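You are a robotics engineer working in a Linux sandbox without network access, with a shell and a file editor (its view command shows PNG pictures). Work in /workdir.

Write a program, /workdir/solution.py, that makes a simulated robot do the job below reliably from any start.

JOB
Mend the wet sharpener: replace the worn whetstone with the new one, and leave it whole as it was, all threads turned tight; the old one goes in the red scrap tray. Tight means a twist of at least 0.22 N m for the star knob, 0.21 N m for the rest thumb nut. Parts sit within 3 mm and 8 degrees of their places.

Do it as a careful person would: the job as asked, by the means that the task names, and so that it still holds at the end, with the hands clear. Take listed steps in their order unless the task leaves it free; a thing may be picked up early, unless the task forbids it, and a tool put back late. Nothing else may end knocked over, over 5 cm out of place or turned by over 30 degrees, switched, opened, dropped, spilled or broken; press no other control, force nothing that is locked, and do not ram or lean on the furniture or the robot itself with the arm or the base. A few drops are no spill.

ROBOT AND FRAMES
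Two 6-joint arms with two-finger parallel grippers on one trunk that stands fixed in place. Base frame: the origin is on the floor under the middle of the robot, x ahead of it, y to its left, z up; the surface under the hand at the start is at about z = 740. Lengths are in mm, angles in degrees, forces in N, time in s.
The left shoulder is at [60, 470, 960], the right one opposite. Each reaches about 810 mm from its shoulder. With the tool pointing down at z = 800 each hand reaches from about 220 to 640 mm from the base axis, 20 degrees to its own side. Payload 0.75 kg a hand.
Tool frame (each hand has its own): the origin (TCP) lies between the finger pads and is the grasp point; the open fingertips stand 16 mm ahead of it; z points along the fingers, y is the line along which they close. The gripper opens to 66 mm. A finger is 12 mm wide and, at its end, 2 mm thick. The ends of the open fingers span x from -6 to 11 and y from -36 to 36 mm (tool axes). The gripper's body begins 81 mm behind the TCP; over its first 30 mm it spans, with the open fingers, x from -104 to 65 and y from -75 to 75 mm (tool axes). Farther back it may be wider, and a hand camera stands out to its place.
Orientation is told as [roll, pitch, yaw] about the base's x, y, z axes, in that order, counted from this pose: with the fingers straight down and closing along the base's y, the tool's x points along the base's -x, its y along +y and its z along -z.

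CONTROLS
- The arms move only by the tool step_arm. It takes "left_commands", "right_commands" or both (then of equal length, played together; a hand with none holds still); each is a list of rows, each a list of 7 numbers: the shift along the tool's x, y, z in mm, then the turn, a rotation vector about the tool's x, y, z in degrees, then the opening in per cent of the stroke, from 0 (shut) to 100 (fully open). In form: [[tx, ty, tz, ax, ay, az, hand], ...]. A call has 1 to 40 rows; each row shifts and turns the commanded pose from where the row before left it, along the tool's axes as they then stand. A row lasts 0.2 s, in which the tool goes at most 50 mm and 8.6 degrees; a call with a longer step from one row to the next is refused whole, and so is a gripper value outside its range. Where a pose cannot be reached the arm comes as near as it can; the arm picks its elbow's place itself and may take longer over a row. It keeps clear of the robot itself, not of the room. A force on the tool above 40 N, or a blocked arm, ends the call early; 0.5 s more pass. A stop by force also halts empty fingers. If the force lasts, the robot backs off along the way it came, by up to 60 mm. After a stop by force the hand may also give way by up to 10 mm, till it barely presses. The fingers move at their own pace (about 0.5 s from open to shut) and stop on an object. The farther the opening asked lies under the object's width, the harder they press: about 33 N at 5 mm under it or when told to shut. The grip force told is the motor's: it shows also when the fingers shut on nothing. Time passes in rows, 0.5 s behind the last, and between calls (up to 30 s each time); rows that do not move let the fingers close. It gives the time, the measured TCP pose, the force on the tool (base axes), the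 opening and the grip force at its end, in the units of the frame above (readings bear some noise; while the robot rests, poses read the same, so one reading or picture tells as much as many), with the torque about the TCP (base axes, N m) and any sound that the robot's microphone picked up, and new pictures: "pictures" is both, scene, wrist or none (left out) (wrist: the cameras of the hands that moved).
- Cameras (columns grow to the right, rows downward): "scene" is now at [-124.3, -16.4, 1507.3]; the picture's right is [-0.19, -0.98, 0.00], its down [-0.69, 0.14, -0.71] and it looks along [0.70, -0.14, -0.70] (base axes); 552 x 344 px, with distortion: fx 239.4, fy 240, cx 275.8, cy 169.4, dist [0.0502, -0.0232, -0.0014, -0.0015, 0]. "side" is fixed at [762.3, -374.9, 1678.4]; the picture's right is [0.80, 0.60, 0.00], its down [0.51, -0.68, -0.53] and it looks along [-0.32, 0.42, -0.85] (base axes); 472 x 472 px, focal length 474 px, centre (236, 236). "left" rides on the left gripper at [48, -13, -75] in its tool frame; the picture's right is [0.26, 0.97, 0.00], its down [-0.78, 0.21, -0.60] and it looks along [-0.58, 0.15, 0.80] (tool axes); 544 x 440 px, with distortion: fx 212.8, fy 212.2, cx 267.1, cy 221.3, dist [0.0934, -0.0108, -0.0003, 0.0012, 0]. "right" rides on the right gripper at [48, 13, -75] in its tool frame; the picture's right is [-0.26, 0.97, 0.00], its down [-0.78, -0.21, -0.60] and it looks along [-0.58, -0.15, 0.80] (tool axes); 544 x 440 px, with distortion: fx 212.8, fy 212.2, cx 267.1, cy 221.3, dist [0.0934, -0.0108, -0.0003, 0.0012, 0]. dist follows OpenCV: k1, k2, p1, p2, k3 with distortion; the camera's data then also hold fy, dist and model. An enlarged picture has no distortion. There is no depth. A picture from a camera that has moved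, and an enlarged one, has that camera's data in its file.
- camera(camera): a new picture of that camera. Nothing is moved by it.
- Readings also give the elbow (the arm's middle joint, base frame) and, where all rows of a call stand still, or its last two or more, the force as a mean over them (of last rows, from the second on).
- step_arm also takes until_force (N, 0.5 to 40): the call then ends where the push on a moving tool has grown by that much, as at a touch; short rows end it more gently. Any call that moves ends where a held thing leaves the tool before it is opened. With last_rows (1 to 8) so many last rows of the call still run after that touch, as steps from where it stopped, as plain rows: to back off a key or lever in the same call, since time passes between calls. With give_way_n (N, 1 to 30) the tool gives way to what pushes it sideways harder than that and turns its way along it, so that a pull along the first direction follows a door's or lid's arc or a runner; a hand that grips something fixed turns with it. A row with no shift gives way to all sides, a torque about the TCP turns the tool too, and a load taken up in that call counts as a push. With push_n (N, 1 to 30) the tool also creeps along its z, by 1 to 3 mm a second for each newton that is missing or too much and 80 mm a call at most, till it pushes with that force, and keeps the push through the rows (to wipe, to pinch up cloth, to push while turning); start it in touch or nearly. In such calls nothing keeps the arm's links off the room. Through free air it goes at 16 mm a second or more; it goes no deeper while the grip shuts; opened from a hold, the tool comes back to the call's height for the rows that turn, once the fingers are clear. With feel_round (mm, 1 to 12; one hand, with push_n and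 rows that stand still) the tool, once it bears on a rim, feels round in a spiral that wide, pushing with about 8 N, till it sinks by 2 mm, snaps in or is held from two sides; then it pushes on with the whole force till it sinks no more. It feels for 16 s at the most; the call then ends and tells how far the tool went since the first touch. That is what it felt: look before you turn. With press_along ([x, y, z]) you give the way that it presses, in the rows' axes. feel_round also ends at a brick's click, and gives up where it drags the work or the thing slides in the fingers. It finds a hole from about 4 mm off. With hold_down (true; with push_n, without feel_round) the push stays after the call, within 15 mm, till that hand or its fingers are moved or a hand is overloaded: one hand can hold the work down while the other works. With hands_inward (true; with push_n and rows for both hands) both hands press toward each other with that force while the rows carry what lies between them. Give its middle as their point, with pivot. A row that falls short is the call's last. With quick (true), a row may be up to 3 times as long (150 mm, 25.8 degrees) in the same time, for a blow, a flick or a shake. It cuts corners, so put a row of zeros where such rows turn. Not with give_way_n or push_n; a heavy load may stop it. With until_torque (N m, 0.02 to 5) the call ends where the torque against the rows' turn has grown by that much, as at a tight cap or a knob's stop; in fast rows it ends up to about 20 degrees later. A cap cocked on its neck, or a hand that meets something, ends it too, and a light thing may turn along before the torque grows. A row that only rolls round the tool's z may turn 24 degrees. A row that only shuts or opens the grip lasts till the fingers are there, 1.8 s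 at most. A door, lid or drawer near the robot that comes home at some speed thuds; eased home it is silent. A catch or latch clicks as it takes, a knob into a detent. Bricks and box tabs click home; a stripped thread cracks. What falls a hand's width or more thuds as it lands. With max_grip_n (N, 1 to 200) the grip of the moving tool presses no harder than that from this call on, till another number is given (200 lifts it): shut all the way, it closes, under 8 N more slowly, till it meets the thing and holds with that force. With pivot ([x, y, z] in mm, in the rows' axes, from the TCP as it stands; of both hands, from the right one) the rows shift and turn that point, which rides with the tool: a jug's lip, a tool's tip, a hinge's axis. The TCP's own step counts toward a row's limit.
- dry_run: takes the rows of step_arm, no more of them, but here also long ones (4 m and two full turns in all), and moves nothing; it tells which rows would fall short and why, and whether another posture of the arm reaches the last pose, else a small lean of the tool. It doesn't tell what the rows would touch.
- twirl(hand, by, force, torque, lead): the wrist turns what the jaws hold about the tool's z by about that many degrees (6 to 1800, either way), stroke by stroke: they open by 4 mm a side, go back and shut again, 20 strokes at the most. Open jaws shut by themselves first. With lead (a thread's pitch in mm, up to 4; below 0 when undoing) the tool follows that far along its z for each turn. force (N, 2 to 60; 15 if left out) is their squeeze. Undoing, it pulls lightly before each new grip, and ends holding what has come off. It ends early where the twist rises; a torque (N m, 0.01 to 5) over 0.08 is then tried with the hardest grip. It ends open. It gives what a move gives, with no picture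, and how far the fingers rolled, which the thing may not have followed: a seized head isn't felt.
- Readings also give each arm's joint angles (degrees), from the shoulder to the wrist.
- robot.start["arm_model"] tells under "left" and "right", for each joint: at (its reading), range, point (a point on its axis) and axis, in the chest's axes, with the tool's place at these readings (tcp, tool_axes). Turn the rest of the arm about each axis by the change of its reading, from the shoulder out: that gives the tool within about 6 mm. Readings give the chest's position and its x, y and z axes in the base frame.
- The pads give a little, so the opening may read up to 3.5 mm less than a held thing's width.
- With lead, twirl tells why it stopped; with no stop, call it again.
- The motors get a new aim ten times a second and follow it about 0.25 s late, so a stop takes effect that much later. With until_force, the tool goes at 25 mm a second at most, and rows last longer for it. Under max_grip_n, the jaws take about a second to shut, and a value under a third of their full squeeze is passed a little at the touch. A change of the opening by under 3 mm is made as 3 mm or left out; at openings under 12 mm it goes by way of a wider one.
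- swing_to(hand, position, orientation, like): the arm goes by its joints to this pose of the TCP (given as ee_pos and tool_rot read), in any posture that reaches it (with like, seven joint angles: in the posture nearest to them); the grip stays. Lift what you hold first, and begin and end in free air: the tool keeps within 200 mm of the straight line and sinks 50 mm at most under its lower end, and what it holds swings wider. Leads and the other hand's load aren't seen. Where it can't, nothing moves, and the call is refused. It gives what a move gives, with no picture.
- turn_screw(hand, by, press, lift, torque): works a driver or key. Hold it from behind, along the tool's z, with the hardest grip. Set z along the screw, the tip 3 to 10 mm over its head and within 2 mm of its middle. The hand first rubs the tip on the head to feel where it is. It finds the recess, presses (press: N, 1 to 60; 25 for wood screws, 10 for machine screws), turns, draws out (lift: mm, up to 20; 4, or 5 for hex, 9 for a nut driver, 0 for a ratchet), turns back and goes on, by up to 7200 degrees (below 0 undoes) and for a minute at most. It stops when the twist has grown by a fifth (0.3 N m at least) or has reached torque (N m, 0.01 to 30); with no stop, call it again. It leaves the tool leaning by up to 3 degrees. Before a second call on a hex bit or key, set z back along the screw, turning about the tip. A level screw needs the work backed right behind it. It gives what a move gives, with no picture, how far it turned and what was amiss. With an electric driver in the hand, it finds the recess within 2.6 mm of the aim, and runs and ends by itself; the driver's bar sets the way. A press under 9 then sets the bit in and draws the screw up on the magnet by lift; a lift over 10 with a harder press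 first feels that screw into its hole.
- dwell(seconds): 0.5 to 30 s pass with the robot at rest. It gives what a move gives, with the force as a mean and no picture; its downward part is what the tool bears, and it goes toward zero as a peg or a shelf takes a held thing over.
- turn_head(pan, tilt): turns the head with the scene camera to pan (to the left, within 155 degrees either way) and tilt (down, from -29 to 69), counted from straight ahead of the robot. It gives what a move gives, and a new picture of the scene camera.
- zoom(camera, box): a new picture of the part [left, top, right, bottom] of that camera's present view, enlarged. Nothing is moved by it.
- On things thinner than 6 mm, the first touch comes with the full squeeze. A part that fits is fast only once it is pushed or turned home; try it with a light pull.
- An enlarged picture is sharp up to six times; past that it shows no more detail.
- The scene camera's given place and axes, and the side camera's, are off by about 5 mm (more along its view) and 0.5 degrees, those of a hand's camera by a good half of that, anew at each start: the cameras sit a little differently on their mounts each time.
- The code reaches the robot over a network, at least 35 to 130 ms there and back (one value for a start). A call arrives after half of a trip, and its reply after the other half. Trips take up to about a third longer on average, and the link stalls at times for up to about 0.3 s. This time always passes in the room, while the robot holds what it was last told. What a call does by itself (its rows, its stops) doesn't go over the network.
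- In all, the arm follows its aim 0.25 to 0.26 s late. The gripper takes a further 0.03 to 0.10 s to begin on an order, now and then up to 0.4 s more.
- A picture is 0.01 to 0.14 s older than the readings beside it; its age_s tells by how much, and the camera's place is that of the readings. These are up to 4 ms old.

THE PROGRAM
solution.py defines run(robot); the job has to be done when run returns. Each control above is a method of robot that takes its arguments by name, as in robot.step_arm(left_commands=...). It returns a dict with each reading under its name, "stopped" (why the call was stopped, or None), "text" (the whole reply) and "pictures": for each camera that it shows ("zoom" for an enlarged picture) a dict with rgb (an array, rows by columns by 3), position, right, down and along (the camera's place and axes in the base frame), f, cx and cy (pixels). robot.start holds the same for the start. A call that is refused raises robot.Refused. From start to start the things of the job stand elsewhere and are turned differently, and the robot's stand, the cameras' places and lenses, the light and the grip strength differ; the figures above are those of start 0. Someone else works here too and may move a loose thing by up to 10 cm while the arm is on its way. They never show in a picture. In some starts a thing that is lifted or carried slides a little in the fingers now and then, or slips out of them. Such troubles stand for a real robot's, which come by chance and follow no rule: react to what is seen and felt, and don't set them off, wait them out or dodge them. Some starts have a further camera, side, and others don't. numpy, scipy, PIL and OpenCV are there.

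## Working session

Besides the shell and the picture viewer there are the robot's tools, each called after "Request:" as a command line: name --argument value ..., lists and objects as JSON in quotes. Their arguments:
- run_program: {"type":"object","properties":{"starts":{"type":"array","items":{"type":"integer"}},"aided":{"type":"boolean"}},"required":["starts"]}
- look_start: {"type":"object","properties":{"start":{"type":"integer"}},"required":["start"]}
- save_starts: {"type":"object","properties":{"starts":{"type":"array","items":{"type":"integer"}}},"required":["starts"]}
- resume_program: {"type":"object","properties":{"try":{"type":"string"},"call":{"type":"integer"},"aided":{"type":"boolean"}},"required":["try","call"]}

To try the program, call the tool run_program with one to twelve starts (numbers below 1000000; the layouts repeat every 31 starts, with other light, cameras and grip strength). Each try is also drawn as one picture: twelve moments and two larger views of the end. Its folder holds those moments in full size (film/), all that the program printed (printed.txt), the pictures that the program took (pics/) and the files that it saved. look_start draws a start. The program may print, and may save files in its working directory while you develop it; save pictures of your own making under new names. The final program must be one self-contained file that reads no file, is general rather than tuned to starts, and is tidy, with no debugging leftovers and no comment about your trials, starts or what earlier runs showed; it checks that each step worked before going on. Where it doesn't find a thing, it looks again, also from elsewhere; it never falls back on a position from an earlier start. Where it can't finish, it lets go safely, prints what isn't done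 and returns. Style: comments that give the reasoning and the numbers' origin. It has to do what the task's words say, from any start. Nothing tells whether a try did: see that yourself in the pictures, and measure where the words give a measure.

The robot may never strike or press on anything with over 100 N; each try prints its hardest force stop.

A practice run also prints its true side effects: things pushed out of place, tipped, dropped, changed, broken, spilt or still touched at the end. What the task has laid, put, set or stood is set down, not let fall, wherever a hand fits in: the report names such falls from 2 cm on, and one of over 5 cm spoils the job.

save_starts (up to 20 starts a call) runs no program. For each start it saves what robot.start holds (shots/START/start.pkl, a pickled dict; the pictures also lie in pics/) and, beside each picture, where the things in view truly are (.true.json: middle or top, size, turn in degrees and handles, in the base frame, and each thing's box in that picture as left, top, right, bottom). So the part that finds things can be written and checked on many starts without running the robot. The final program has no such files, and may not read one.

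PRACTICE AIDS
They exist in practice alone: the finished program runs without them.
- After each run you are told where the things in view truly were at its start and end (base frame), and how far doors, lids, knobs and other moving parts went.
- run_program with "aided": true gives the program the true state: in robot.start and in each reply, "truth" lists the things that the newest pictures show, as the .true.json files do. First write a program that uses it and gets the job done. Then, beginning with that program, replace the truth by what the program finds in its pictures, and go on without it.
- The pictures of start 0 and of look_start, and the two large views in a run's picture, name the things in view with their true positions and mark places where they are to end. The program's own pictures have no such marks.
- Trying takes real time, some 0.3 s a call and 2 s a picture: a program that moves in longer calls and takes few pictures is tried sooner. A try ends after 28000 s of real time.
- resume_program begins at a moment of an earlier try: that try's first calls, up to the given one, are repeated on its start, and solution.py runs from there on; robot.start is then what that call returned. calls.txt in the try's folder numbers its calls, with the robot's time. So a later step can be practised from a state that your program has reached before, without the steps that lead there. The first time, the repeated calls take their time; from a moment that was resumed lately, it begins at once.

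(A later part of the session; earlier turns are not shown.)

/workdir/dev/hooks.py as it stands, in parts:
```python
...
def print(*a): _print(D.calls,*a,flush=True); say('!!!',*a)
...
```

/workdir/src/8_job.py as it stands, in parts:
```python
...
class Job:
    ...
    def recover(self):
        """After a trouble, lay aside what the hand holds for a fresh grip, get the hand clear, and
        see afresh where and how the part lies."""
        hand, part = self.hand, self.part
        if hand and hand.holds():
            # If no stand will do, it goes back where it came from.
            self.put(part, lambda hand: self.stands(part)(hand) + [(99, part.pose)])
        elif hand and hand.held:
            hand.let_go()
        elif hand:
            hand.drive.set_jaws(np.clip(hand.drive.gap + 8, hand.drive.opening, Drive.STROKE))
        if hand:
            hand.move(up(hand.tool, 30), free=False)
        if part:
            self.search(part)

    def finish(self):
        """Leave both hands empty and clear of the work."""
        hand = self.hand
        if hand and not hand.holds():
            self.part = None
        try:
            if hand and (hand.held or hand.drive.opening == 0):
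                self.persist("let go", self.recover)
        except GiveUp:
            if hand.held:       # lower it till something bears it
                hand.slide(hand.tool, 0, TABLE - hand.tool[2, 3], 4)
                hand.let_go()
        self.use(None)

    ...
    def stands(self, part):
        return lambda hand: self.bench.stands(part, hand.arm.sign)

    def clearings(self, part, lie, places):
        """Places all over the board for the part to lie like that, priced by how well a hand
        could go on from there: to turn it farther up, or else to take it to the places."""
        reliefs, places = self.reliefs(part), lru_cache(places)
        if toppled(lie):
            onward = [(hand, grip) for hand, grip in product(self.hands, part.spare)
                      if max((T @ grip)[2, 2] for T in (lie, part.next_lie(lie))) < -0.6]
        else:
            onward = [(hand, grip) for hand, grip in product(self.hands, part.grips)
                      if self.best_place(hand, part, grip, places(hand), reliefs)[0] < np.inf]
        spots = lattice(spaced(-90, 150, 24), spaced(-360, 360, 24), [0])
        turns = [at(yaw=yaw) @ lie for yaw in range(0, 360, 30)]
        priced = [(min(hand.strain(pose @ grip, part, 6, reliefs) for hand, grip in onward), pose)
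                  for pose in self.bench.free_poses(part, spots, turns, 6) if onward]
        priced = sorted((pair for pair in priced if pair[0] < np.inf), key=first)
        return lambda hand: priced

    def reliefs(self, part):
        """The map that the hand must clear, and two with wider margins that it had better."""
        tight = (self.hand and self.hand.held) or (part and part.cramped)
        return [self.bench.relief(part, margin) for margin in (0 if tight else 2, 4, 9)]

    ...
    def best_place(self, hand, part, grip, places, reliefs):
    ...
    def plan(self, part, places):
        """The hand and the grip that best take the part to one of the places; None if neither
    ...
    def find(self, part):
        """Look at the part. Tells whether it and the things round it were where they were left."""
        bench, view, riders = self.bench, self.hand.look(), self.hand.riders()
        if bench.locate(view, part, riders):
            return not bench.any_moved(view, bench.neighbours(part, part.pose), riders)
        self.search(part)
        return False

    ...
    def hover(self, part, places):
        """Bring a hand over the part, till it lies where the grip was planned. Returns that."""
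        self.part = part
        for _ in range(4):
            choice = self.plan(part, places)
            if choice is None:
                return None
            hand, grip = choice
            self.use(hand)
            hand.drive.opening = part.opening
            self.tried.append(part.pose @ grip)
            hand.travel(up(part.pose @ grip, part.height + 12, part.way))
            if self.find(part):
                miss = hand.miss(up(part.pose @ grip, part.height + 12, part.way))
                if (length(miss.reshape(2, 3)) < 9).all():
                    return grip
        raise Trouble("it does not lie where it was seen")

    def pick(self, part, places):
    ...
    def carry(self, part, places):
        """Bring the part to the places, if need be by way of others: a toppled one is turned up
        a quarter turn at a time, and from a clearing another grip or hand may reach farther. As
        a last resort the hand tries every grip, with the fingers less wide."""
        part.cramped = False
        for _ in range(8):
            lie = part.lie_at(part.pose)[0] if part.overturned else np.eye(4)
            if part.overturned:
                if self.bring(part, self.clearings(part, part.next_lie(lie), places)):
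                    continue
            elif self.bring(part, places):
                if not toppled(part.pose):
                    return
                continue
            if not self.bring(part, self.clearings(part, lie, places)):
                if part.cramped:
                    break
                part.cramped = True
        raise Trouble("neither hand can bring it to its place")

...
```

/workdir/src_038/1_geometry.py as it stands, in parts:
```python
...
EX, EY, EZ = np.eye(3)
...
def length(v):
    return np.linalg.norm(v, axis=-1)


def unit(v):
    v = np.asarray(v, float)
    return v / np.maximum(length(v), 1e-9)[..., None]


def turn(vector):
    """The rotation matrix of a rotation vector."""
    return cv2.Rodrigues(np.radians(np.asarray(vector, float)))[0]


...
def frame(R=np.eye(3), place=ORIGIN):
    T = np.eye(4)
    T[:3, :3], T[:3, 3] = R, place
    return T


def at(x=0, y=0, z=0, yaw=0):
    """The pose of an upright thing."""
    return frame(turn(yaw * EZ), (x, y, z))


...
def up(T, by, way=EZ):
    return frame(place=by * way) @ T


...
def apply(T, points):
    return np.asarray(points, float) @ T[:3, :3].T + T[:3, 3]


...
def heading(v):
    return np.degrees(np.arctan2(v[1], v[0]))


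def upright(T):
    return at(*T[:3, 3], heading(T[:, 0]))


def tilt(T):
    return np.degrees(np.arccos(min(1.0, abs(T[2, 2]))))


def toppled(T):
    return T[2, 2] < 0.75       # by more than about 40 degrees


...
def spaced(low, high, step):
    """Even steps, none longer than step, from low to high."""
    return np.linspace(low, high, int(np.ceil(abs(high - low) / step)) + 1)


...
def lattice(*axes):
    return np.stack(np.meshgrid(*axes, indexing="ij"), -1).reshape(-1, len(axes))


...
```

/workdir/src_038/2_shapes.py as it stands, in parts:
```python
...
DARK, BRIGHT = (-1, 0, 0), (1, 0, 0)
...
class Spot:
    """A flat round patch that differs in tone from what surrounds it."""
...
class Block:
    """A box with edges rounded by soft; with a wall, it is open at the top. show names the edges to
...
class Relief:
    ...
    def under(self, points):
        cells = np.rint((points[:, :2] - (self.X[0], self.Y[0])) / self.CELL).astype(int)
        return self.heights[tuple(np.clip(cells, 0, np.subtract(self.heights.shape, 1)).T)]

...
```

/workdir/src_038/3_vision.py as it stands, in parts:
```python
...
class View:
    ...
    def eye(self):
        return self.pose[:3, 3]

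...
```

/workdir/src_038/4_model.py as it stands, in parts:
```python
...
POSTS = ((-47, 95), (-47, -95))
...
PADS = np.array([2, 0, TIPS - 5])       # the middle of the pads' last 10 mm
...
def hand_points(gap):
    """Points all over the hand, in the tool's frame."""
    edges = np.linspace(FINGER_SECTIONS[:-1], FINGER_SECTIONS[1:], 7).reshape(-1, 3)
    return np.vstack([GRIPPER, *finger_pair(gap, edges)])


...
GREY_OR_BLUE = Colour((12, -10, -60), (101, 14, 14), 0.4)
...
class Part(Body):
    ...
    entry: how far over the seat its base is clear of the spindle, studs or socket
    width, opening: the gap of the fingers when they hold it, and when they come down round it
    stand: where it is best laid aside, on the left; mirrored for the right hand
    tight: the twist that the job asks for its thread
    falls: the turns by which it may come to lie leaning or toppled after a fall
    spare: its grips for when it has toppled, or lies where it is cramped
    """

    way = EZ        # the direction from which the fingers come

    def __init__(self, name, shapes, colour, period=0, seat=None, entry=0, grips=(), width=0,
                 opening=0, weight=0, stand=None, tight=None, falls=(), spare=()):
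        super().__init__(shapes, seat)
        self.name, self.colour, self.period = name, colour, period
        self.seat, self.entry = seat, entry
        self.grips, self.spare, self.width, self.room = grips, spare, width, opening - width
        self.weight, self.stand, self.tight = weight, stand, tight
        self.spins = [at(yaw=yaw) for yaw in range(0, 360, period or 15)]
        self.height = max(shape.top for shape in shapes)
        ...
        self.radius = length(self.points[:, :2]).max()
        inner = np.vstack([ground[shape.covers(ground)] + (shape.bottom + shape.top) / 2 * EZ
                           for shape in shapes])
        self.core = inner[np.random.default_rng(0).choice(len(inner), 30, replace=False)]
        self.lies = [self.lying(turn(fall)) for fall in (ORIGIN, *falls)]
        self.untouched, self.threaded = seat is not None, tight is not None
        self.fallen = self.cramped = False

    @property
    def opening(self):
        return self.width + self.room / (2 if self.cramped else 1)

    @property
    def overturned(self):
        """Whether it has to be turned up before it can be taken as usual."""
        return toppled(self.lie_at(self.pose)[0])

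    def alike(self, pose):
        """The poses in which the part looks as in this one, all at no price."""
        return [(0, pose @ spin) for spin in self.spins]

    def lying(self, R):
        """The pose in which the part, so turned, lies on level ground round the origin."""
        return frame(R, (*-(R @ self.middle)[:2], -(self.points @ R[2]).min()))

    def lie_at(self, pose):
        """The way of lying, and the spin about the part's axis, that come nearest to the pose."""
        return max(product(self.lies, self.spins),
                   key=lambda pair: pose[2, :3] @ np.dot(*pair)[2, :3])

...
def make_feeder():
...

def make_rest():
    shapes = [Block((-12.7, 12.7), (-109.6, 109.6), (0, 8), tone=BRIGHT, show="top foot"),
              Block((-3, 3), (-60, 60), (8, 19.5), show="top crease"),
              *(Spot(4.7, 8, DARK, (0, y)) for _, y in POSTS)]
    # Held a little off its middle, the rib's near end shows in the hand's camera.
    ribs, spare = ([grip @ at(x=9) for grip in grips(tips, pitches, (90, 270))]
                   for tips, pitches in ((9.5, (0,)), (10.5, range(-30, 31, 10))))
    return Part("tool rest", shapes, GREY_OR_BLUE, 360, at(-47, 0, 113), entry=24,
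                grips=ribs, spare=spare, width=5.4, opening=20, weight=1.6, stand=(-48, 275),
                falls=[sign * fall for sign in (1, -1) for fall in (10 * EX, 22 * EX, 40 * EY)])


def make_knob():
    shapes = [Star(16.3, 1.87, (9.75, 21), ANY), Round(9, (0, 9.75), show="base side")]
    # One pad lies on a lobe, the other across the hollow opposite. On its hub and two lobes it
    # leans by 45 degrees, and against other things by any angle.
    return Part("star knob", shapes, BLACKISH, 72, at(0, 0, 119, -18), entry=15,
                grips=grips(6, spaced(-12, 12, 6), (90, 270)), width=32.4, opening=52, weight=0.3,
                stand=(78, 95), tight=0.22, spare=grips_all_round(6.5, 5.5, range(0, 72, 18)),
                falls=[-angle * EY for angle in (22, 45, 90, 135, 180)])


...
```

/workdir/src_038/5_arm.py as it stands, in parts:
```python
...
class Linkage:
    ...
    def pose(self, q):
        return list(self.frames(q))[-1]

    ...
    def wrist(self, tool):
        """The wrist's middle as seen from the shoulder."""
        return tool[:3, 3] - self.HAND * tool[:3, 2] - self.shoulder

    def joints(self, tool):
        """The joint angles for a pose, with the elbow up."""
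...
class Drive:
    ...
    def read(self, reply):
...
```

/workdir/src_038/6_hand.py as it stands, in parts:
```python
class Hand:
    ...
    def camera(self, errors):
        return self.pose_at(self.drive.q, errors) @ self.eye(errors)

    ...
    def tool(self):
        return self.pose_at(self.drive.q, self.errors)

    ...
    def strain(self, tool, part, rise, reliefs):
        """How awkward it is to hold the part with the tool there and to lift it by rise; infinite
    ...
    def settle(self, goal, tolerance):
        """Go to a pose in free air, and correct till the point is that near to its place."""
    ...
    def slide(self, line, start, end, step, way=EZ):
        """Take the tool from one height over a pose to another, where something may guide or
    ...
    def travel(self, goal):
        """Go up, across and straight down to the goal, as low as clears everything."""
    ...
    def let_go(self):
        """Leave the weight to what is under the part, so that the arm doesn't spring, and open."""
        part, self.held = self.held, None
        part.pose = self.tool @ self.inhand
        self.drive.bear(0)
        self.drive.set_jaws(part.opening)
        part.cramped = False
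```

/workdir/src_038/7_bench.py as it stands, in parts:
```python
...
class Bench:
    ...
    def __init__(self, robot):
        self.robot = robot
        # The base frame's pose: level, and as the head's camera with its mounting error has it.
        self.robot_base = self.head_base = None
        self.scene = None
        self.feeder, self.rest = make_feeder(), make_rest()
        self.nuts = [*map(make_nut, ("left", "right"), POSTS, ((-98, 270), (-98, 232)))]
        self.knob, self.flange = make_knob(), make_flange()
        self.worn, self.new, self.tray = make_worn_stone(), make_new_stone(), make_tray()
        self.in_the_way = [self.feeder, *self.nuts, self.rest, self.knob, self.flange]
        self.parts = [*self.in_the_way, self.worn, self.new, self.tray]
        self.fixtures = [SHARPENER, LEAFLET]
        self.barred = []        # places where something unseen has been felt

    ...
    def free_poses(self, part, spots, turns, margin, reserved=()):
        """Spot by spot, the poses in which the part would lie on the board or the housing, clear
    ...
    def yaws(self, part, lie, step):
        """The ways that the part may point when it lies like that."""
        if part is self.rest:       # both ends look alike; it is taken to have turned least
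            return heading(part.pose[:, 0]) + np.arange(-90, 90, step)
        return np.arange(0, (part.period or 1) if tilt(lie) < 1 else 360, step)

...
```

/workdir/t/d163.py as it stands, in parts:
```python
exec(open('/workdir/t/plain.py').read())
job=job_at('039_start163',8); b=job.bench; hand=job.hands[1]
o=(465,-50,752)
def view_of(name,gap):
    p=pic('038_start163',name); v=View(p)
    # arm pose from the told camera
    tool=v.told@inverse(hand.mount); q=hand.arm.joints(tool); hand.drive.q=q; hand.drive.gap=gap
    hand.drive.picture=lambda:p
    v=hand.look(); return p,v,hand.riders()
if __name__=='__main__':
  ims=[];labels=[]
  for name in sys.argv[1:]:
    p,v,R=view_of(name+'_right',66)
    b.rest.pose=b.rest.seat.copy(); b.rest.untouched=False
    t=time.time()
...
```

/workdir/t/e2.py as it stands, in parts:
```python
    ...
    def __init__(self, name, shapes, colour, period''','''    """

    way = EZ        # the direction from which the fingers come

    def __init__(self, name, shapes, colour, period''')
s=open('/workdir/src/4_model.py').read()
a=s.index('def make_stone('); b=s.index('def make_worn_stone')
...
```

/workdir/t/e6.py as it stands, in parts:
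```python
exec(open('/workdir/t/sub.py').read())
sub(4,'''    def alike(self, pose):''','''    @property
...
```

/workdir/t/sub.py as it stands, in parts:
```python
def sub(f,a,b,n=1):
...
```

View /workdir/v/a.png

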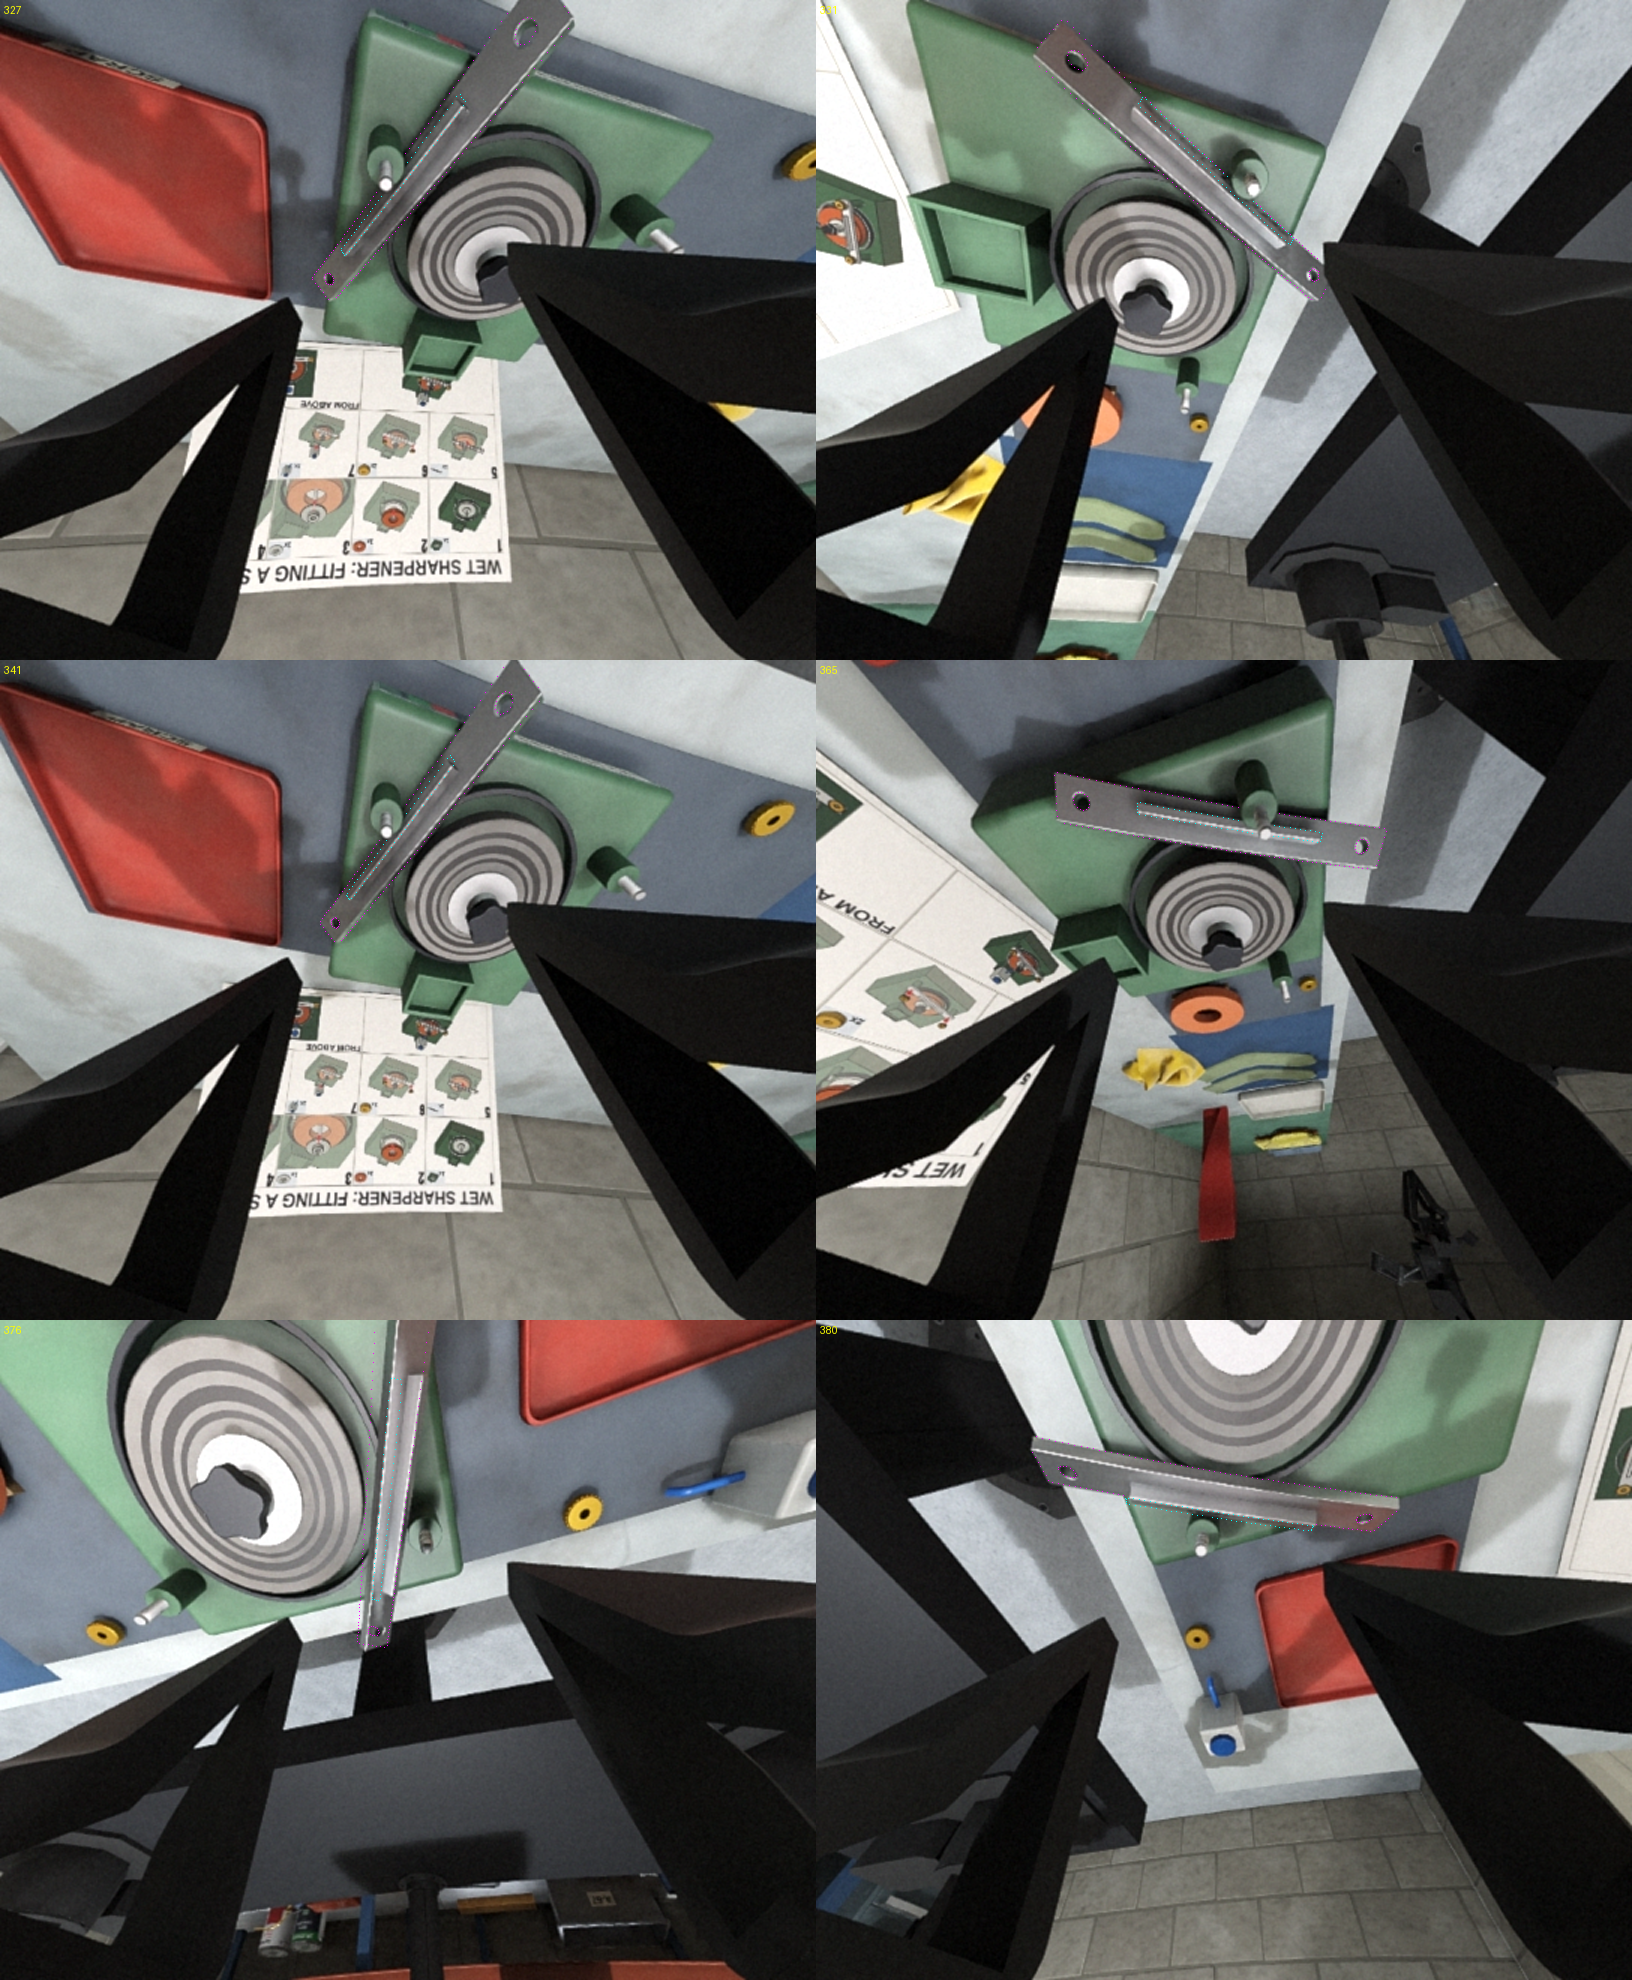

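```bash
cd /workdir && python - <<'EOF'
exec(open('t/sub.py').read())
sub(4,'''    way = EZ        # the direction from which the fingers come

''','')
sub(4,'''    def alike(self, pose):
        """The poses in which''','''    def way(self, tool):
        """Where the fingers come from and leave to: above, but along a leaning part's faces."""
        return unit(EZ - tool[2, 1] * tool[:3, 1]) if tilt(self.pose) > 10 else EZ

    def alike(self, pose):
        """The poses in which''')
sub(4,'''    @property
    def way(self):
        """The inner finger''','''    def way(self, tool):
        """The inner finger''')
s=open('src/4_model.py').read()
a=s.index('def make_rest():'); b=s.index('def make_knob():')
s=s[:a]+'''class Rest(Part):
    """The tool rest is a plate with a rib. It may come to lie on an edge of the plate, or roll on
    till the rib bears it too, at 130 degrees."""

    def __init__(self):
        shapes = [Block((-12.7, 12.7), (-109.6, 109.6), (0, 8), tone=BRIGHT, show="top foot"),
                  Block((-3, 3), (-60, 60), (8, 19.5), show="top crease"),
                  *(Spot(4.7, 8, DARK, (0, y)) for _, y in POSTS)]
        # Held a little off its middle, the rib's near end shows in the hand's camera.
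        usual, rib, edge = ([grip @ at(x=9) for grip in grips(tips, pitches, (90, 270))] for
                            tips, pitches in ((9.5, [0]), (10.5, [-20, 0, 20]), (5.5, [-20, 0, 20])))
        spare = rib + [frame(turn(roll * EY), 4 * EZ) @ grip for roll in (-90, 90) for grip in edge]
        falls = (10 * EX, 22 * EX, 45 * EY, 90 * EY, 130 * EY)
        super().__init__("tool rest", shapes, GREY_OR_BLUE, 360, at(-47, 0, 113), entry=24,
                         grips=usual, spare=[at(y=y) @ grip for y in (0, -30, 30) for grip in spare],
                         width=5.4, opening=20, weight=1.6, stand=(-48, 275),
                         falls=[sign * fall for fall in falls for sign in (1, -1)])

    def next_lie(self, lie):
        """Held by the plate's edge, it can only be set down leaning, and then tips upright."""
        return np.eye(4) if lie[2, 2] > 0.5 else self.lying(turn(-45 * np.sign(lie[2, 0]) * EY))


'''+s[b:]
open('src/4_model.py','w').write(s)
sub(7,'make_feeder(), make_rest()','make_feeder(), Rest()')
sub(7,'return heading(part.pose[:, 0]) + np.arange(-90, 90, step)','return heading(part.pose[:, 1]) + np.arange(-180, 0, step)')
sub(8,'''            self.tried.append(part.pose @ grip)
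            hand.travel(up(part.pose @ grip, part.height + 12, part.way))
            if self.find(part):
                miss = hand.miss(up(part.pose @ grip, part.height + 12, part.way))
                if (length(miss.reshape(2, 3)) < 9).all():
                    return grip
''','''            self.tried.append(part.pose @ grip)
            way = part.way(part.pose @ grip)
            hand.travel(up(part.pose @ grip, part.height + 12, way))
            if self.find(part):
                miss = hand.miss(up(part.pose @ grip, part.height + 12, way))
                if (length(miss.reshape(2, 3)) < 9).all():
                    return grip
''')
sub(8,'''        hand = self.hand
        hand.settle(up(part.pose @ grip, part.height + 6, part.way), 1.5)
        if not hand.slide(part.pose @ grip, part.height + 6, 4, 12, part.way):''','''        hand, way = self.hand, part.way(part.pose @ grip)
        hand.settle(up(part.pose @ grip, part.height + 6, way), 1.5)
        if not hand.slide(part.pose @ grip, part.height + 6, 4, 12, way):''')
sub(8,'''        hand.let_go()
        hand.slide(hand.tool, 0, part.height + 12, 15)
        self.find(part)''','''        hand.let_go()
        hand.slide(hand.tool, 0, part.height + 12, 15, part.way(hand.tool))
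        self.find(part)''')
sub(6,'''        part.cramped = False''','''        part.fallen, part.cramped = toppled(part.pose), False''')
EOF
awk 'length>100{print FILENAME": "$0}' src/*.py; grep -n "\.way\b" src/*.py
cat > t/d163b.py <<'EOF'
exec(open('/workdir/t/d163.py').read().split("if __name__")[0])
job.hand=hand; part=b.rest; part.untouched=False; part.fallen=True
def show(pose,label):
    part.pose=pose; part.cramped=False; t=time.time()
    lie=part.lie_at(pose)[0] if part.overturned else np.eye(4)
    places=job.clearings(part,part.next_lie(lie),job.stands(part)) if part.overturned else job.stands(part)
    c=job.plan(part,places)
    if c is None and not part.overturned: part.cramped=True; c=job.plan(part,places)
    if c is None: print(label,'NONE',round(time.time()-t)); return
    h,g=c; pl=job.best_place(h,part,g,places(h),job.reliefs(part))[1]
    print(label,'over',part.overturned,'cr',part.cramped,h.drive.side,'grip at',apply(g,PADS),'z',g[:3,2],'tool z',(part.pose@g)[:3,2],'place',pl[:3,3],round(heading(pl[:,1])),round(tilt(pl)),'tool z there',(pl@g)[:3,2],round(time.time()-t),flush=True)
def rolled(x,y,z,yaw,roll):
    R=turn(yaw*EZ)@turn(roll*EY); return frame(R,np.array([x,y,z])-R@part.middle)
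if sys.argv[1]=='a':
    for r in (-44,-38,-20): show(rolled(-28.5,-82,98,65,r),f'163 {r}')
    for r in (90,-90,130,-130): show(at(-40,-200,0,10)@part.lying(turn(r*EY)),f'board {r}')
else:
    for r in (90,-90,130,-130): show(at(-20,150,0,80)@part.lying(turn(r*EY)),f'board left {r}')
    for r in (90,-90,130,-130): show(at(-90,0,75,0)@part.lying(turn(r*EY)),f'deck {r}')
EOF
export OMP_NUM_THREADS=1; (timeout 400 python t/d163b.py a > /tmp/la.txt 2>&1 &  timeout 400 python t/d163b.py b > /tmp/lb.txt 2>&1; wait); cat /tmp/la.txt /tmp/lb.txt
```

```text
src/4_model.py:                             tips, pitches in ((9.5, [0]), (10.5, [-20, 0, 20]), (5.5, [-20, 0, 20])))
src/4_model.py:                          grips=usual, spare=[at(y=y) @ grip for y in (0, -30, 30) for grip in spare],
src/8_job.py:220:            way = part.way(part.pose @ grip)
src/8_job.py:235:        hand, way = self.hand, part.way(part.pose @ grip)
src/8_job.py:301:        hand.slide(hand.tool, 0, part.height + 12, 15, part.way(hand.tool))
163 -44 NONE 3
163 -38 NONE 3
163 -20 over False cr True right grip at [  0.  -21.   15.5] z [ 0.  0. -1.] tool z [ 0.14  0.31 -0.94] place [ -48. -275.    0.] -90 0 tool z there [ 0.  0. -1.] 3
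board 90 NONE 2
board -90 NONE 2
board 130 NONE 2
board -130 NONE 2
board left 90 NONE 2
board left -90 over True cr False left grip at [10.5 39.   4. ] z [-1.  0. -0.] tool z [ 0.  0. -1.] place [-24.89 312.     7.78] -90 45 tool z there [ 0.71 -0.   -0.71] 2
board left 130 over True cr False left grip at [-10.5  39.    4. ] z [ 1.  0. -0.] tool z [-0.11 -0.63 -0.77] place [-24.89 312.     7.78] 90 45 tool z there [ 0.71  0.   -0.71] 2
board left -130 NONE 2
deck 90 over True cr False left grip at [-10.5  39.    4. ] z [ 1.  0. -0.] tool z [ 0.  0. -1.] place [-24.89 312.     7.78] 90 45 tool z there [ 0.71  0.   -0.71] 2
deck -90 over True cr False left grip at [10.5 39.   4. ] z [-1.  0. -0.] tool z [ 0.  0. -1.] place [-24.89 312.     7.78] -90 45 tool z there [ 0.71 -0.   -0.71] 2
deck 130 NONE 2
deck -130 NONE 2
```

```bash
cd /workdir && cat > t/d163c.py <<'EOF'
exec(open('/workdir/t/d163b.py').read().split("if sys.argv[1]")[0])
def why(hand,tool,reliefs,rise=6):
    stretch=length(hand.wrist(up(tool,rise))); radius=length((hand.wrist(tool)+hand.arm.shoulder)[:2])
    q=hand.joints(tool); pts=apply(tool,hand_points(part.opening)); cl=pts[:,2]-reliefs[0].under(pts); k=cl.argmin()
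    return f'stretch {stretch:.0f} rad {radius:.0f} clear {cl[k]:.1f} at {hand_points(part.opening)[k].round()} w {pts[k].round()} q {q.round()} lim {np.minimum(q-hand.arm.LOW,hand.arm.HIGH-q).min():.0f}'
def diag(pose,hands):
    part.pose=pose; R=job.reliefs(part)
    for h in hands:
        for g in part.spare:
            if (pose@g)[2,2]>-0.6: continue
            print(h.drive.side[0],apply(g,PADS).round(),g[:3,2].round(1),why(h,pose@g,R),h.strain(pose@g,part,6,R))
diag(rolled(-28.5,-82,98,65,-44),job.hands[1:])
print(); diag(at(-40,-200,0,10)@part.lying(turn(90*EY)),job.hands[1:])
EOF
OMP_NUM_THREADS=1 python t/d163c.py | cut -c1-200
```

```text
r [-0. -8. 19.] [-0.  -0.3 -0.9] stretch 354 rad 393 clear -30.4 at [-10.  12.  -8.] w [ -48. -100.  106.] q [  43.   19.  120. -147.    7.   38.] lim -7 inf
r [-0. -9. 16.] [ 0.  0. -1.] stretch 383 rad 466 clear -10.9 at [-8. 12.  0.] w [ -38. -100.  102.] q [ 32.  21. 114.  72.  23. 171.] lim 4 inf
r [-0. -8. 12.] [ 0.   0.3 -0.9] stretch 432 rad 535 clear 11.0 at [  8. -10.  16.] w [-13. -78. 102.] q [ 25.  30. 101.  62.  50. 177.] lim -2 inf
r [ 0.  8. 19.] [ 0.   0.3 -0.9] stretch 422 rad 523 clear -40.4 at [  4. -16.   8.] w [-46. -96.  96.] q [ 26.  28. 104.  63.  48.  -4.] lim 34 inf
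r [ 0.  9. 16.] [ 0.  0. -1.] stretch 375 rad 452 clear -43.0 at [  1. -16.   8.] w [-44. -95.  93.] q [ 34.  20. 115.  75.  22. -10.] lim 8 inf
r [ 0.  8. 12.] [-0.  -0.3 -0.9] stretch 352 rad 380 clear -45.9 at [  4. -16.   8.] w [-45. -91.  90.] q [  45.   19.  121. -141.    8. -147.] lim -6 inf
r [14. -8.  4.] [-0.9 -0.3 -0. ] stretch 639 rad 445 clear -30.7 at [ -3. -35. -38.] w [-11. -13. 109.] q [  53.   76.   12.  -39.  128. -127.] lim -6 inf
r [10. -9.  4.] [-1.  0. -0.] stretch 666 rad 513 clear -29.6 at [-21. -35. -38.] w [-11. -12. 110.] q [  47.   75.   12.  -21.  136. -118.] lim -10 inf
r [ 7. -8.  4.] [-0.9  0.3 -0. ] stretch 681 rad 574 clear -26.7 at [-22. -36. -41.] w [  7. -15. 113.] q [  41.   76.   12.    2.  142. -105.] lim -16 inf
r [14.  8.  4.] [-0.9  0.3 -0. ] stretch 679 rad 563 clear -28.0 at [ 14.  34. -35.] w [ -2. -15. 112.] q [ 42.  76.  12.   3. 142.  76.] lim -16 inf
r [10.  9.  4.] [-1.  0. -0.] stretch 662 rad 500 clear -29.6 at [ -3.  35. -38.] w [ -2. -16. 110.] q [ 48.  75.  12. -20. 137.  63.] lim -11 inf
r [7. 8. 4.] [-0.9 -0.3  0. ] stretch 633 rad 432 clear -30.5 at [-12.  35. -38.] w [-10. -13. 110.] q [ 54.  76.  12. -38. 129.  55.] lim -6 inf
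r [ -0. -38.  19.] [-0.  -0.3 -0.9] stretch 367 rad 423 clear 16.0 at [-2. 13. 16.] w [  -0. -108.   91.] q [  39.   20.  118. -173.    4.   61.] lim -33 inf
r [ -0. -39.  16.] [ 0.  0. -1.] stretch 400 rad 496 clear 14.5 at [-2. 13. 16.] w [  -1. -106.   90.] q [ 29.  24. 109.  68.  26. 173.] lim 2 inf
r [ -0. -38.  12.] [ 0.   0.3 -0.9] stretch 452 rad 565 clear 11.0 at [ 8. 13. 16.] w [   7. -106.   86.] q [ 22.  33.  95.  59.  53. 178.] lim -3 inf
r [  0. -22.  19.] [ 0.   0.3 -0.9] stretch 441 rad 552 clear 16.0 at [ -2. -13.  16.] w [ -12. -102.   91.] q [23. 31. 98. 60. 52. -3.] lim 38 5.758618705973375
r [  0. -21.  16.] [ 0.  0. -1.] stretch 392 rad 482 clear 14.5 at [ -2. -13.  16.] w [ -10. -102.   90.] q [ 30.  22. 112.  70.  25.  -8.] lim 11 5.689984825337694
r [  0. -22.  12.] [-0.  -0.3 -0.9] stretch 364 rad 409 clear -7.6 at [ 17. -13. -16.] w [ -41. -104.  105.] q [  41.   20.  118. -159.    6. -131.] lim -19 inf
r [ 14. -38.   4.] [-0.9 -0.3 -0. ] stretch 646 rad 472 clear -32.7 at [-23. -36. -44.] w [ -2. -17. 107.] q [  51.   76.   12.  -41.  127. -129.] lim -6 inf
r [ 10. -39.   4.] [-1.  0. -0.] stretch 676 rad 540 clear -10.3 at [ -8. -20.   0.] w [ 12. -64.  95.] q [  45.   75.   12.  -23.  136. -122.] lim -10 inf
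r [  7. -38.   4.] [-0.9  0.3 -0. ] stretch 694 rad 601 clear -21.2 at [ 52. -75. -81.] w [125. -30.  93.] q [  39.   76.   12.   -1.  142. -109.] lim -16 inf
r [ 14. -22.   4.] [-0.9  0.3 -0. ] stretch 691 rad 590 clear -21.0 at [-65.  75. -81.] w [124. -30.  94.] q [ 40.  76.  12.   0. 142.  73.] lim -16 inf
r [ 10. -21.   4.] [-1.  0. -0.] stretch 671 rad 527 clear -29.6 at [ 24.  35. -38.] w [  1. -17. 110.] q [ 46.  75.  12. -22. 136.  60.] lim -10 inf
r [  7. -22.   4.] [-0.9 -0.3  0. ] stretch 639 rad 458 clear -34.3 at [ 16.  36. -44.] w [ -9. -16. 106.] q [ 52.  76.  12. -40. 127.  52.] lim -6 inf
r [-0. 22. 19.] [-0.  -0.3 -0.9] stretch 344 rad 364 clear -38.9 at [10. 16.  8.] w [-51. -96.  97.] q [  48.   17.  123. -133.   10.   27.] lim -4 inf
r [-0. 21. 16.] [ 0.  0. -1.] stretch 367 rad 437 clear -43.0 at [ 7. 16.  8.] w [-50. -92.  93.] q [ 36.  19. 117.  77.  20. 168.] lim 6 inf
r [-0. 22. 12.] [ 0.   0.3 -0.9] stretch 414 rad 505 clear -44.9 at [13. 20.  0.] w [-44. -97.  91.] q [ 28.  27. 106.  65.  46. 175.] lim -0 inf
r [ 0. 38. 19.] [ 0.   0.3 -0.9] stretch 404 rad 493 clear -7.4 at [-10. -12.  -8.] w [-57. -96. 106.] q [ 29.  25. 108.  66.  45.  -5.] lim 31 inf
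r [ 0. 39. 16.] [ 0.  0. -1.] stretch 361 rad 423 clear 14.5 at [ -2. -13.  16.] w [-64. -76.  90.] q [ 38.  18. 119.  80.  18. -13.] lim 4 inf
r [ 0. 38. 12.] [-0.  -0.3 -0.9] stretch 343 rad 350 clear 11.0 at [  8. -13.  16.] w [-70. -70.  86.] q [  50.   18.  123. -129.   11. -155.] lim -3 inf
r [14. 22.  4.] [-0.9 -0.3 -0. ] stretch 634 rad 420 clear -27.5 at [ 22. -33. -32.] w [-14. -10. 113.] q [  56.   76.   12.  -38.  130. -124.] lim -6 inf
r [10. 21.  4.] [-1.  0. -0.] stretch 657 rad 486 clear -31.1 at [ 14. -34. -35.] w [ -8. -16. 109.] q [  50.   75.   12.  -18.  137. -115.] lim -11 inf
r [ 7. 22.  4.] [-0.9  0.3 -0. ] stretch 669 rad 546 clear -32.6 at [ -3. -35. -38.] w [ -8. -16. 107.] q [  44.   76.   12.    5.  142. -102.] lim -16 inf
r [14. 38.  4.] [-0.9  0.3 -0. ] stretch 668 rad 535 clear -31.7 at [-13.  36. -41.] w [ -5. -16. 108.] q [ 45.  76.  12.   6. 142.  80.] lim -16 inf
r [10. 39.  4.] [-1.  0. -0.] stretch 654 rad 474 clear -29.6 at [-21.  35. -38.] w [-13. -11. 110.] q [ 51.  75.  12. -17. 138.  67.] lim -12 inf
r [ 7. 38.  4.] [-0.9 -0.3  0. ] stretch 628 rad 407 clear -12.5 at [ 0. 20.  0.] w [-52. -37.  92.] q [ 57.  76.  12. -37. 131.  57.] lim -6 inf

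r [-14.  -8.   4.] [ 0.9 -0.3 -0. ] stretch 452 rad 449 clear -33.6 at [-91. -25. -81.] w [-40. -88.  79.] q [ 39.  35.  95. -21.  61. -51.] lim 35 inf
r [-10.  -9.   4.] [ 1.  0. -0.] stretch 422 rad 493 clear 0.7 at [-104.  -25.  -81.] w [ -38. -101.  114.] q [ 31.  30. 104.  -2.  47. -71.] lim 33 3.5119490477821746
r [-7. -8.  4.] [ 0.9  0.3 -0. ] stretch 402 rad 543 clear -3.7 at [ 10. -16.   8.] w [ -27. -215.   18.] q [  21.   29.  109.   28.   43. -103.] lim 29 inf
r [-14.   8.   4.] [0.9 0.3 0. ] stretch 405 rad 534 clear 9.6 at [-8. 20.  0.] w [ -26. -202.   32.] q [ 23.  29. 108.  28.  43.  80.] lim 29 4.627653085700899
r [-10.   9.   4.] [ 1.  0. -0.] stretch 427 rad 484 clear 10.5 at [-8. 20.  0.] w [ -26. -198.   33.] q [ 33.  31. 102.  -2.  48. 111.] lim 34 2.7765322204781904
r [-7.  8.  4.] [ 0.9 -0.3 -0. ] stretch 458 rad 441 clear -29.5 at [ 65.  12. -81.] w [ -51. -101.   84.] q [ 41.  37.  94. -21.  62. 130.] lim 33 inf
r [-14. -38.   4.] [ 0.9 -0.3 -0. ] stretch 438 rad 466 clear -23.9 at [-104.  -25.  -96.] w [ -38. -100.   89.] q [ 36.  33.  99. -23.  59. -53.] lim 37 inf
r [-10. -39.   4.] [ 1.  0. -0.] stretch 413 rad 513 clear -5.6 at [ -2. -13.  16.] w [ -27. -233.   17.] q [ 27.  29. 106.  -2.  46. -75.] lim 32 inf
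r [ -7. -38.   4.] [ 0.9  0.3 -0. ] stretch 397 rad 566 clear -10.4 at [  8. -13.  16.] w [ -26. -240.   12.] q [  17.   29.  110.   28.   43. -107.] lim 29 inf
r [-14. -22.   4.] [0.9 0.3 0. ] stretch 399 rad 556 clear 3.0 at [-5. 16.  8.] w [ -25. -227.   25.] q [ 19.  28. 109.  28.  44.  76.] lim 30 10.644756753868391
r [-10. -21.   4.] [ 1.  0. -0.] stretch 417 rad 504 clear 2.4 at [-5. 16.  8.] w [ -25. -226.   25.] q [ 29.  29. 105.  -2.  46. 107.] lim 32 8.797201163565619
r [ -7. -22.   4.] [ 0.9 -0.3 -0. ] stretch 444 rad 458 clear -2.6 at [ 7. 16.  8.] w [ -27. -213.   19.] q [ 38.  35.  98. -22.  59. 128.] lim 35 inf
r [-14.  22.   4.] [ 0.9 -0.3 -0. ] stretch 467 rad 432 clear -43.3 at [-52. -12. -81.] w [-51. -97.  93.] q [ 43.  38.  91. -20.  64. -49.] lim 32 inf
r [-10.  21.   4.] [ 1.  0. -0.] stretch 434 rad 474 clear 0.7 at [-91. -12. -81.] w [-53. -87. 114.] q [ 35.  31. 101.  -2.  49. -67.] lim 35 6.5416030992017795
r [-7. 22.  4.] [ 0.9  0.3 -0. ] stretch 409 rad 522 clear 9.8 at [ 15. -23.  -8.] w [ -23. -194.   32.] q [ 25.  30. 107.  28.  42. -98.] lim 28 5.690839789891762
r [-14.  38.   4.] [0.9 0.3 0. ] stretch 413 rad 512 clear 18.5 at [ -2. -10.  16.] w [ -62. -167.   19.] q [ 27.  30. 106.  27.  42.  84.] lim 28 4.59485841154922
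r [-10.  39.   4.] [ 1.  0. -0.] stretch 440 rad 465 clear -7.3 at [ 70.  12. -96.] w [-52. -93. 129.] q [ 36.  32.  99.  -2.  49. 115.] lim 35 inf
r [-7. 38.  4.] [ 0.9 -0.3 -0. ] stretch 474 rad 426 clear -43.6 at [ 39.  12. -81.] w [-52. -96.  92.] q [ 44.  39.  89. -20.  65. 132.] lim 31 inf
```

```bash
cd /workdir && python - <<'EOF'
exec(open('t/sub.py').read())
sub(8,'''        spots = lattice(spaced(-90, 150, 24), spaced(-360, 360, 24), [0])
''','''        step = 12 if part.radius > 50 else 24       # a large part fits only here and there
        spots = lattice(spaced(-90, 150, step), spaced(-360, 360, step), [0])
''')
s=open('src/4_model.py').read()
a=s.index("        # Held a little off its middle"); b=s.index("    def next_lie(self, lie):\n        \"\"\"Held by")
s=s[:a]+'''        # Held a little off its middle, the rib's near end shows in the hand's camera.
        usual, rib, edge = ([grip @ at(x=9) for grip in grips(tips, spaced(-p, p, 20), (90, 270))]
                            for tips, p in ((9.5, 0), (10.5, 20), (5.5, 20)))
        edges = [frame(turn(roll * EY), 4 * EZ) @ grip for roll in (-90, 90) for grip in edge]
        falls = (10 * EX, 22 * EX, 45 * EY, 90 * EY, 130 * EY)
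        super().__init__("tool rest", shapes, GREY_OR_BLUE, 360, at(-47, 0, 113), entry=24,
                         grips=usual, width=5.4, opening=20, weight=1.6, stand=(-48, 275),
                         falls=[sign * fall for fall in falls for sign in (1, -1)],
                         spare=[at(y=y) @ grip for y in (0, -30, 30) for grip in rib + edges])

'''+s[b:]
open('src/4_model.py','w').write(s)
EOF
awk 'length>100{print FILENAME": "$0}' src/*.py
export OMP_NUM_THREADS=1; (timeout 400 python t/d163b.py a > /tmp/la.txt 2>&1 &  timeout 400 python t/d163b.py b > /tmp/lb.txt 2>&1; wait); cat /tmp/la.txt /tmp/lb.txt
```

```text
163 -44 NONE 5
163 -38 NONE 6
163 -20 over False cr True right grip at [  0.  -21.   15.5] z [ 0.  0. -1.] tool z [ 0.14  0.31 -0.94] place [ -48. -275.    0.] -90 0 tool z there [ 0.  0. -1.] 4
board 90 NONE 7
board -90 NONE 8
board 130 NONE 7
board -130 NONE 6
board left 90 NONE 7
board left -90 over True cr False left grip at [10.5 39.   4. ] z [-1.  0. -0.] tool z [ 0.  0. -1.] place [-54.   366.89   7.78] 180 45 tool z there [-0.   -0.71 -0.71] 7
board left 130 over True cr False left grip at [-10.5  39.    4. ] z [ 1.  0. -0.] tool z [-0.11 -0.63 -0.77] place [-24.89 312.     7.78] 90 45 tool z there [ 0.71  0.   -0.71] 8
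board left -130 NONE 7
deck 90 over True cr False left grip at [-10.5  39.    4. ] z [ 1.  0. -0.] tool z [ 0.  0. -1.] place [-24.89 312.     7.78] 90 45 tool z there [ 0.71  0.   -0.71] 7
deck -90 over True cr False left grip at [10.5 39.   4. ] z [-1.  0. -0.] tool z [ 0.  0. -1.] place [-54.   366.89   7.78] 180 45 tool z there [-0.   -0.71 -0.71] 8
deck 130 NONE 6
deck -130 NONE 7
```

```bash
cd /workdir && cat > t/d163d.py <<'EOF'
exec(open('/workdir/t/d163c.py').read().split("diag(rolled")[0])
part.pose=rolled(-28.5,-82,98,65,-44); R=job.reliefs(part)
print([(p.name,p.pose[:3,3]) for p in b.parts])
for lie in (np.eye(4),part.lying(turn(45*EY))):
    L=job.clearings(part,lie,job.stands(part))(hand)
    print(len(L),sorted({(round(p[0,3]),round(p[1,3]),round(heading(p[:,1]))) for _,p in L if p[1,3]<100}))
    spots=lattice(spaced(-90,150,12),spaced(-360,360,12),[0])
    F=list(b.free_poses(part,spots,[at(yaw=y)@lie for y in range(0,360,30)],6))
    print(len(F),sorted({(round(p[0,3]),round(p[1,3]),round(heading(p[:,1]))) for p in F if p[1,3]<100}))
S=b.stands(part,-1); print(len(S),sorted({(round(p[0,3]),round(p[1,3]),round(heading(p[:,1]))) for _,p in S})[:80])
EOF
OMP_NUM_THREADS=1 python t/d163d.py | cut -c1-1500
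```

```text
[('drip feeder', array([-101.58, -361.79,   -0.48])), ('left thumb nut', array([-95.62, 269.36,  -0.24])), ('right thumb nut', array([ -98.51, -231.95,    0.35])), ('tool rest', array([-25.64, -75.86,  90.99])), ('star knob', array([  0.,   0., 119.])), ('stone flange', array([  0.,   0., 105.])), ('worn stone', array([ 0.,  0., 85.])), ('new stone', array([ 84.99, 275.24,  11.77])), ('scrap tray', array([  68.93, -275.83,    0.11]))]
222 []
314 [(-54, -156, 0), (-54, -156, 180), (-42, -324, -90), (-42, -324, 90), (-42, -312, -90), (-42, -312, 90), (-42, -300, -90), (-42, -300, 90), (-42, -288, -90), (-42, -288, 90), (-42, -276, -90), (-42, -276, 90), (-42, -264, -90), (-42, -264, 90), (-42, -252, -90), (-42, -252, 90), (-42, -156, 0), (-42, -156, 180), (-30, -156, 0), (-30, -156, 180), (-18, -156, 0), (-18, -156, 180), (-6, -156, 0), (-6, -156, 180), (6, -156, 0), (6, -156, 180), (18, -156, 0), (18, -156, 180), (30, -156, 0), (30, -156, 180), (42, -156, 0), (42, -156, 180), (54, -156, 0), (54, -156, 180), (66, -156, 0), (66, -156, 180)]
177 [(-54, -149, 0), (-42, -149, 0), (-30, -149, 0), (-18, -149, 0), (-6, -149, 0), (6, -149, 0)]
272 [(-54, -163, 180), (-54, -149, 0), (-49, -324, 90), (-49, -312, 90), (-49, -300, 90), (-49, -288, 90), (-49, -276, 90), (-49, -264, 90), (-49, -252, 90), (-42, -163, 180), (-42, -149, 0), (-30, -163, 180), (-30, -149, 0), (-18, -163, 180), (-18, -149, 0), (-6, -163, 180), (-6, -149, 0), (6, -163, 180), (6, -149, 0), (18, -163, 180), (18, -149, 0), (30, -163, 180), (30, -149, 0), (42, -163, 180), (42, -149, 0), (54, -163, 180), (54, -149, 0), (66, -163, 180), (66, -149, 0)]
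136 [(-52, -331, -90), (-52, -331, 90), (-52, -323, -90), (-52, -323, 90), (-52, -315, -90), (-52, -315, 90), (-52, -307, -90), (-52, -307, 90), (-48, -331, -90), (-48, -331, 90), (-48, -323, -90), (-48, -323, 90), (-48, -315, -90), (-48, -315, 90), (-48, -307, -90), (-48, -307, 90), (-48, -299, -90), (-48, -299, 90), (-48, -291, -90), (-48, -291, 90), (-48, -283, -90), (-48, -283, 90), (-48, -275, -90), (-48, -275, 90), (-48, -267, -90), (-48, -267, 90), (-48, -259, -90), (-48, -259, 90), (-48, -251, -90), (-48, -251, 90), (-48, -243, -90), (-48, -243, 90), (-44, -331, -90), (-44, -331, 90), (-44, -323, -90), (-44, -323, 90), (-44, -315, -90), (-44, -315, 90), (-44, -307, -90), (-44, -307, 90), (-44, -299, -90), (-44, -299, 90), (-44, -291, -90), (-44, -291, 90), (-44, -283, -90), (-44, -283, 90), (-44, -275, -90), (-44, -275, 90), (-44, -267, -90), (-44, -267, 90), (-44, -259, -90), (-44, -259, 90), (-44, -251, -90), (-44, -251, 90), (-44, -243, -90), (-44, -243, 90), (36, -147, 0), (36, -147, 180), (40, -155, 0), (40, -155, 180), (40, -147, 0), (40, -147, 180), (44, -163, 0), (44, -163, 180), (44, -155, 0), (44, -155, 180), (44, -147, 0), (44, -147, 180), (48, -163, 0), (48, -163, 180), (48, -155, 0), (48, -155, 180), (48, -147, 0), (48, -147, 180), (52, -163, 0), (52, -163, 180), (52, -155, 0), (52, -155, 180), (52, -147, 0), (52, -147, 180)]
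```

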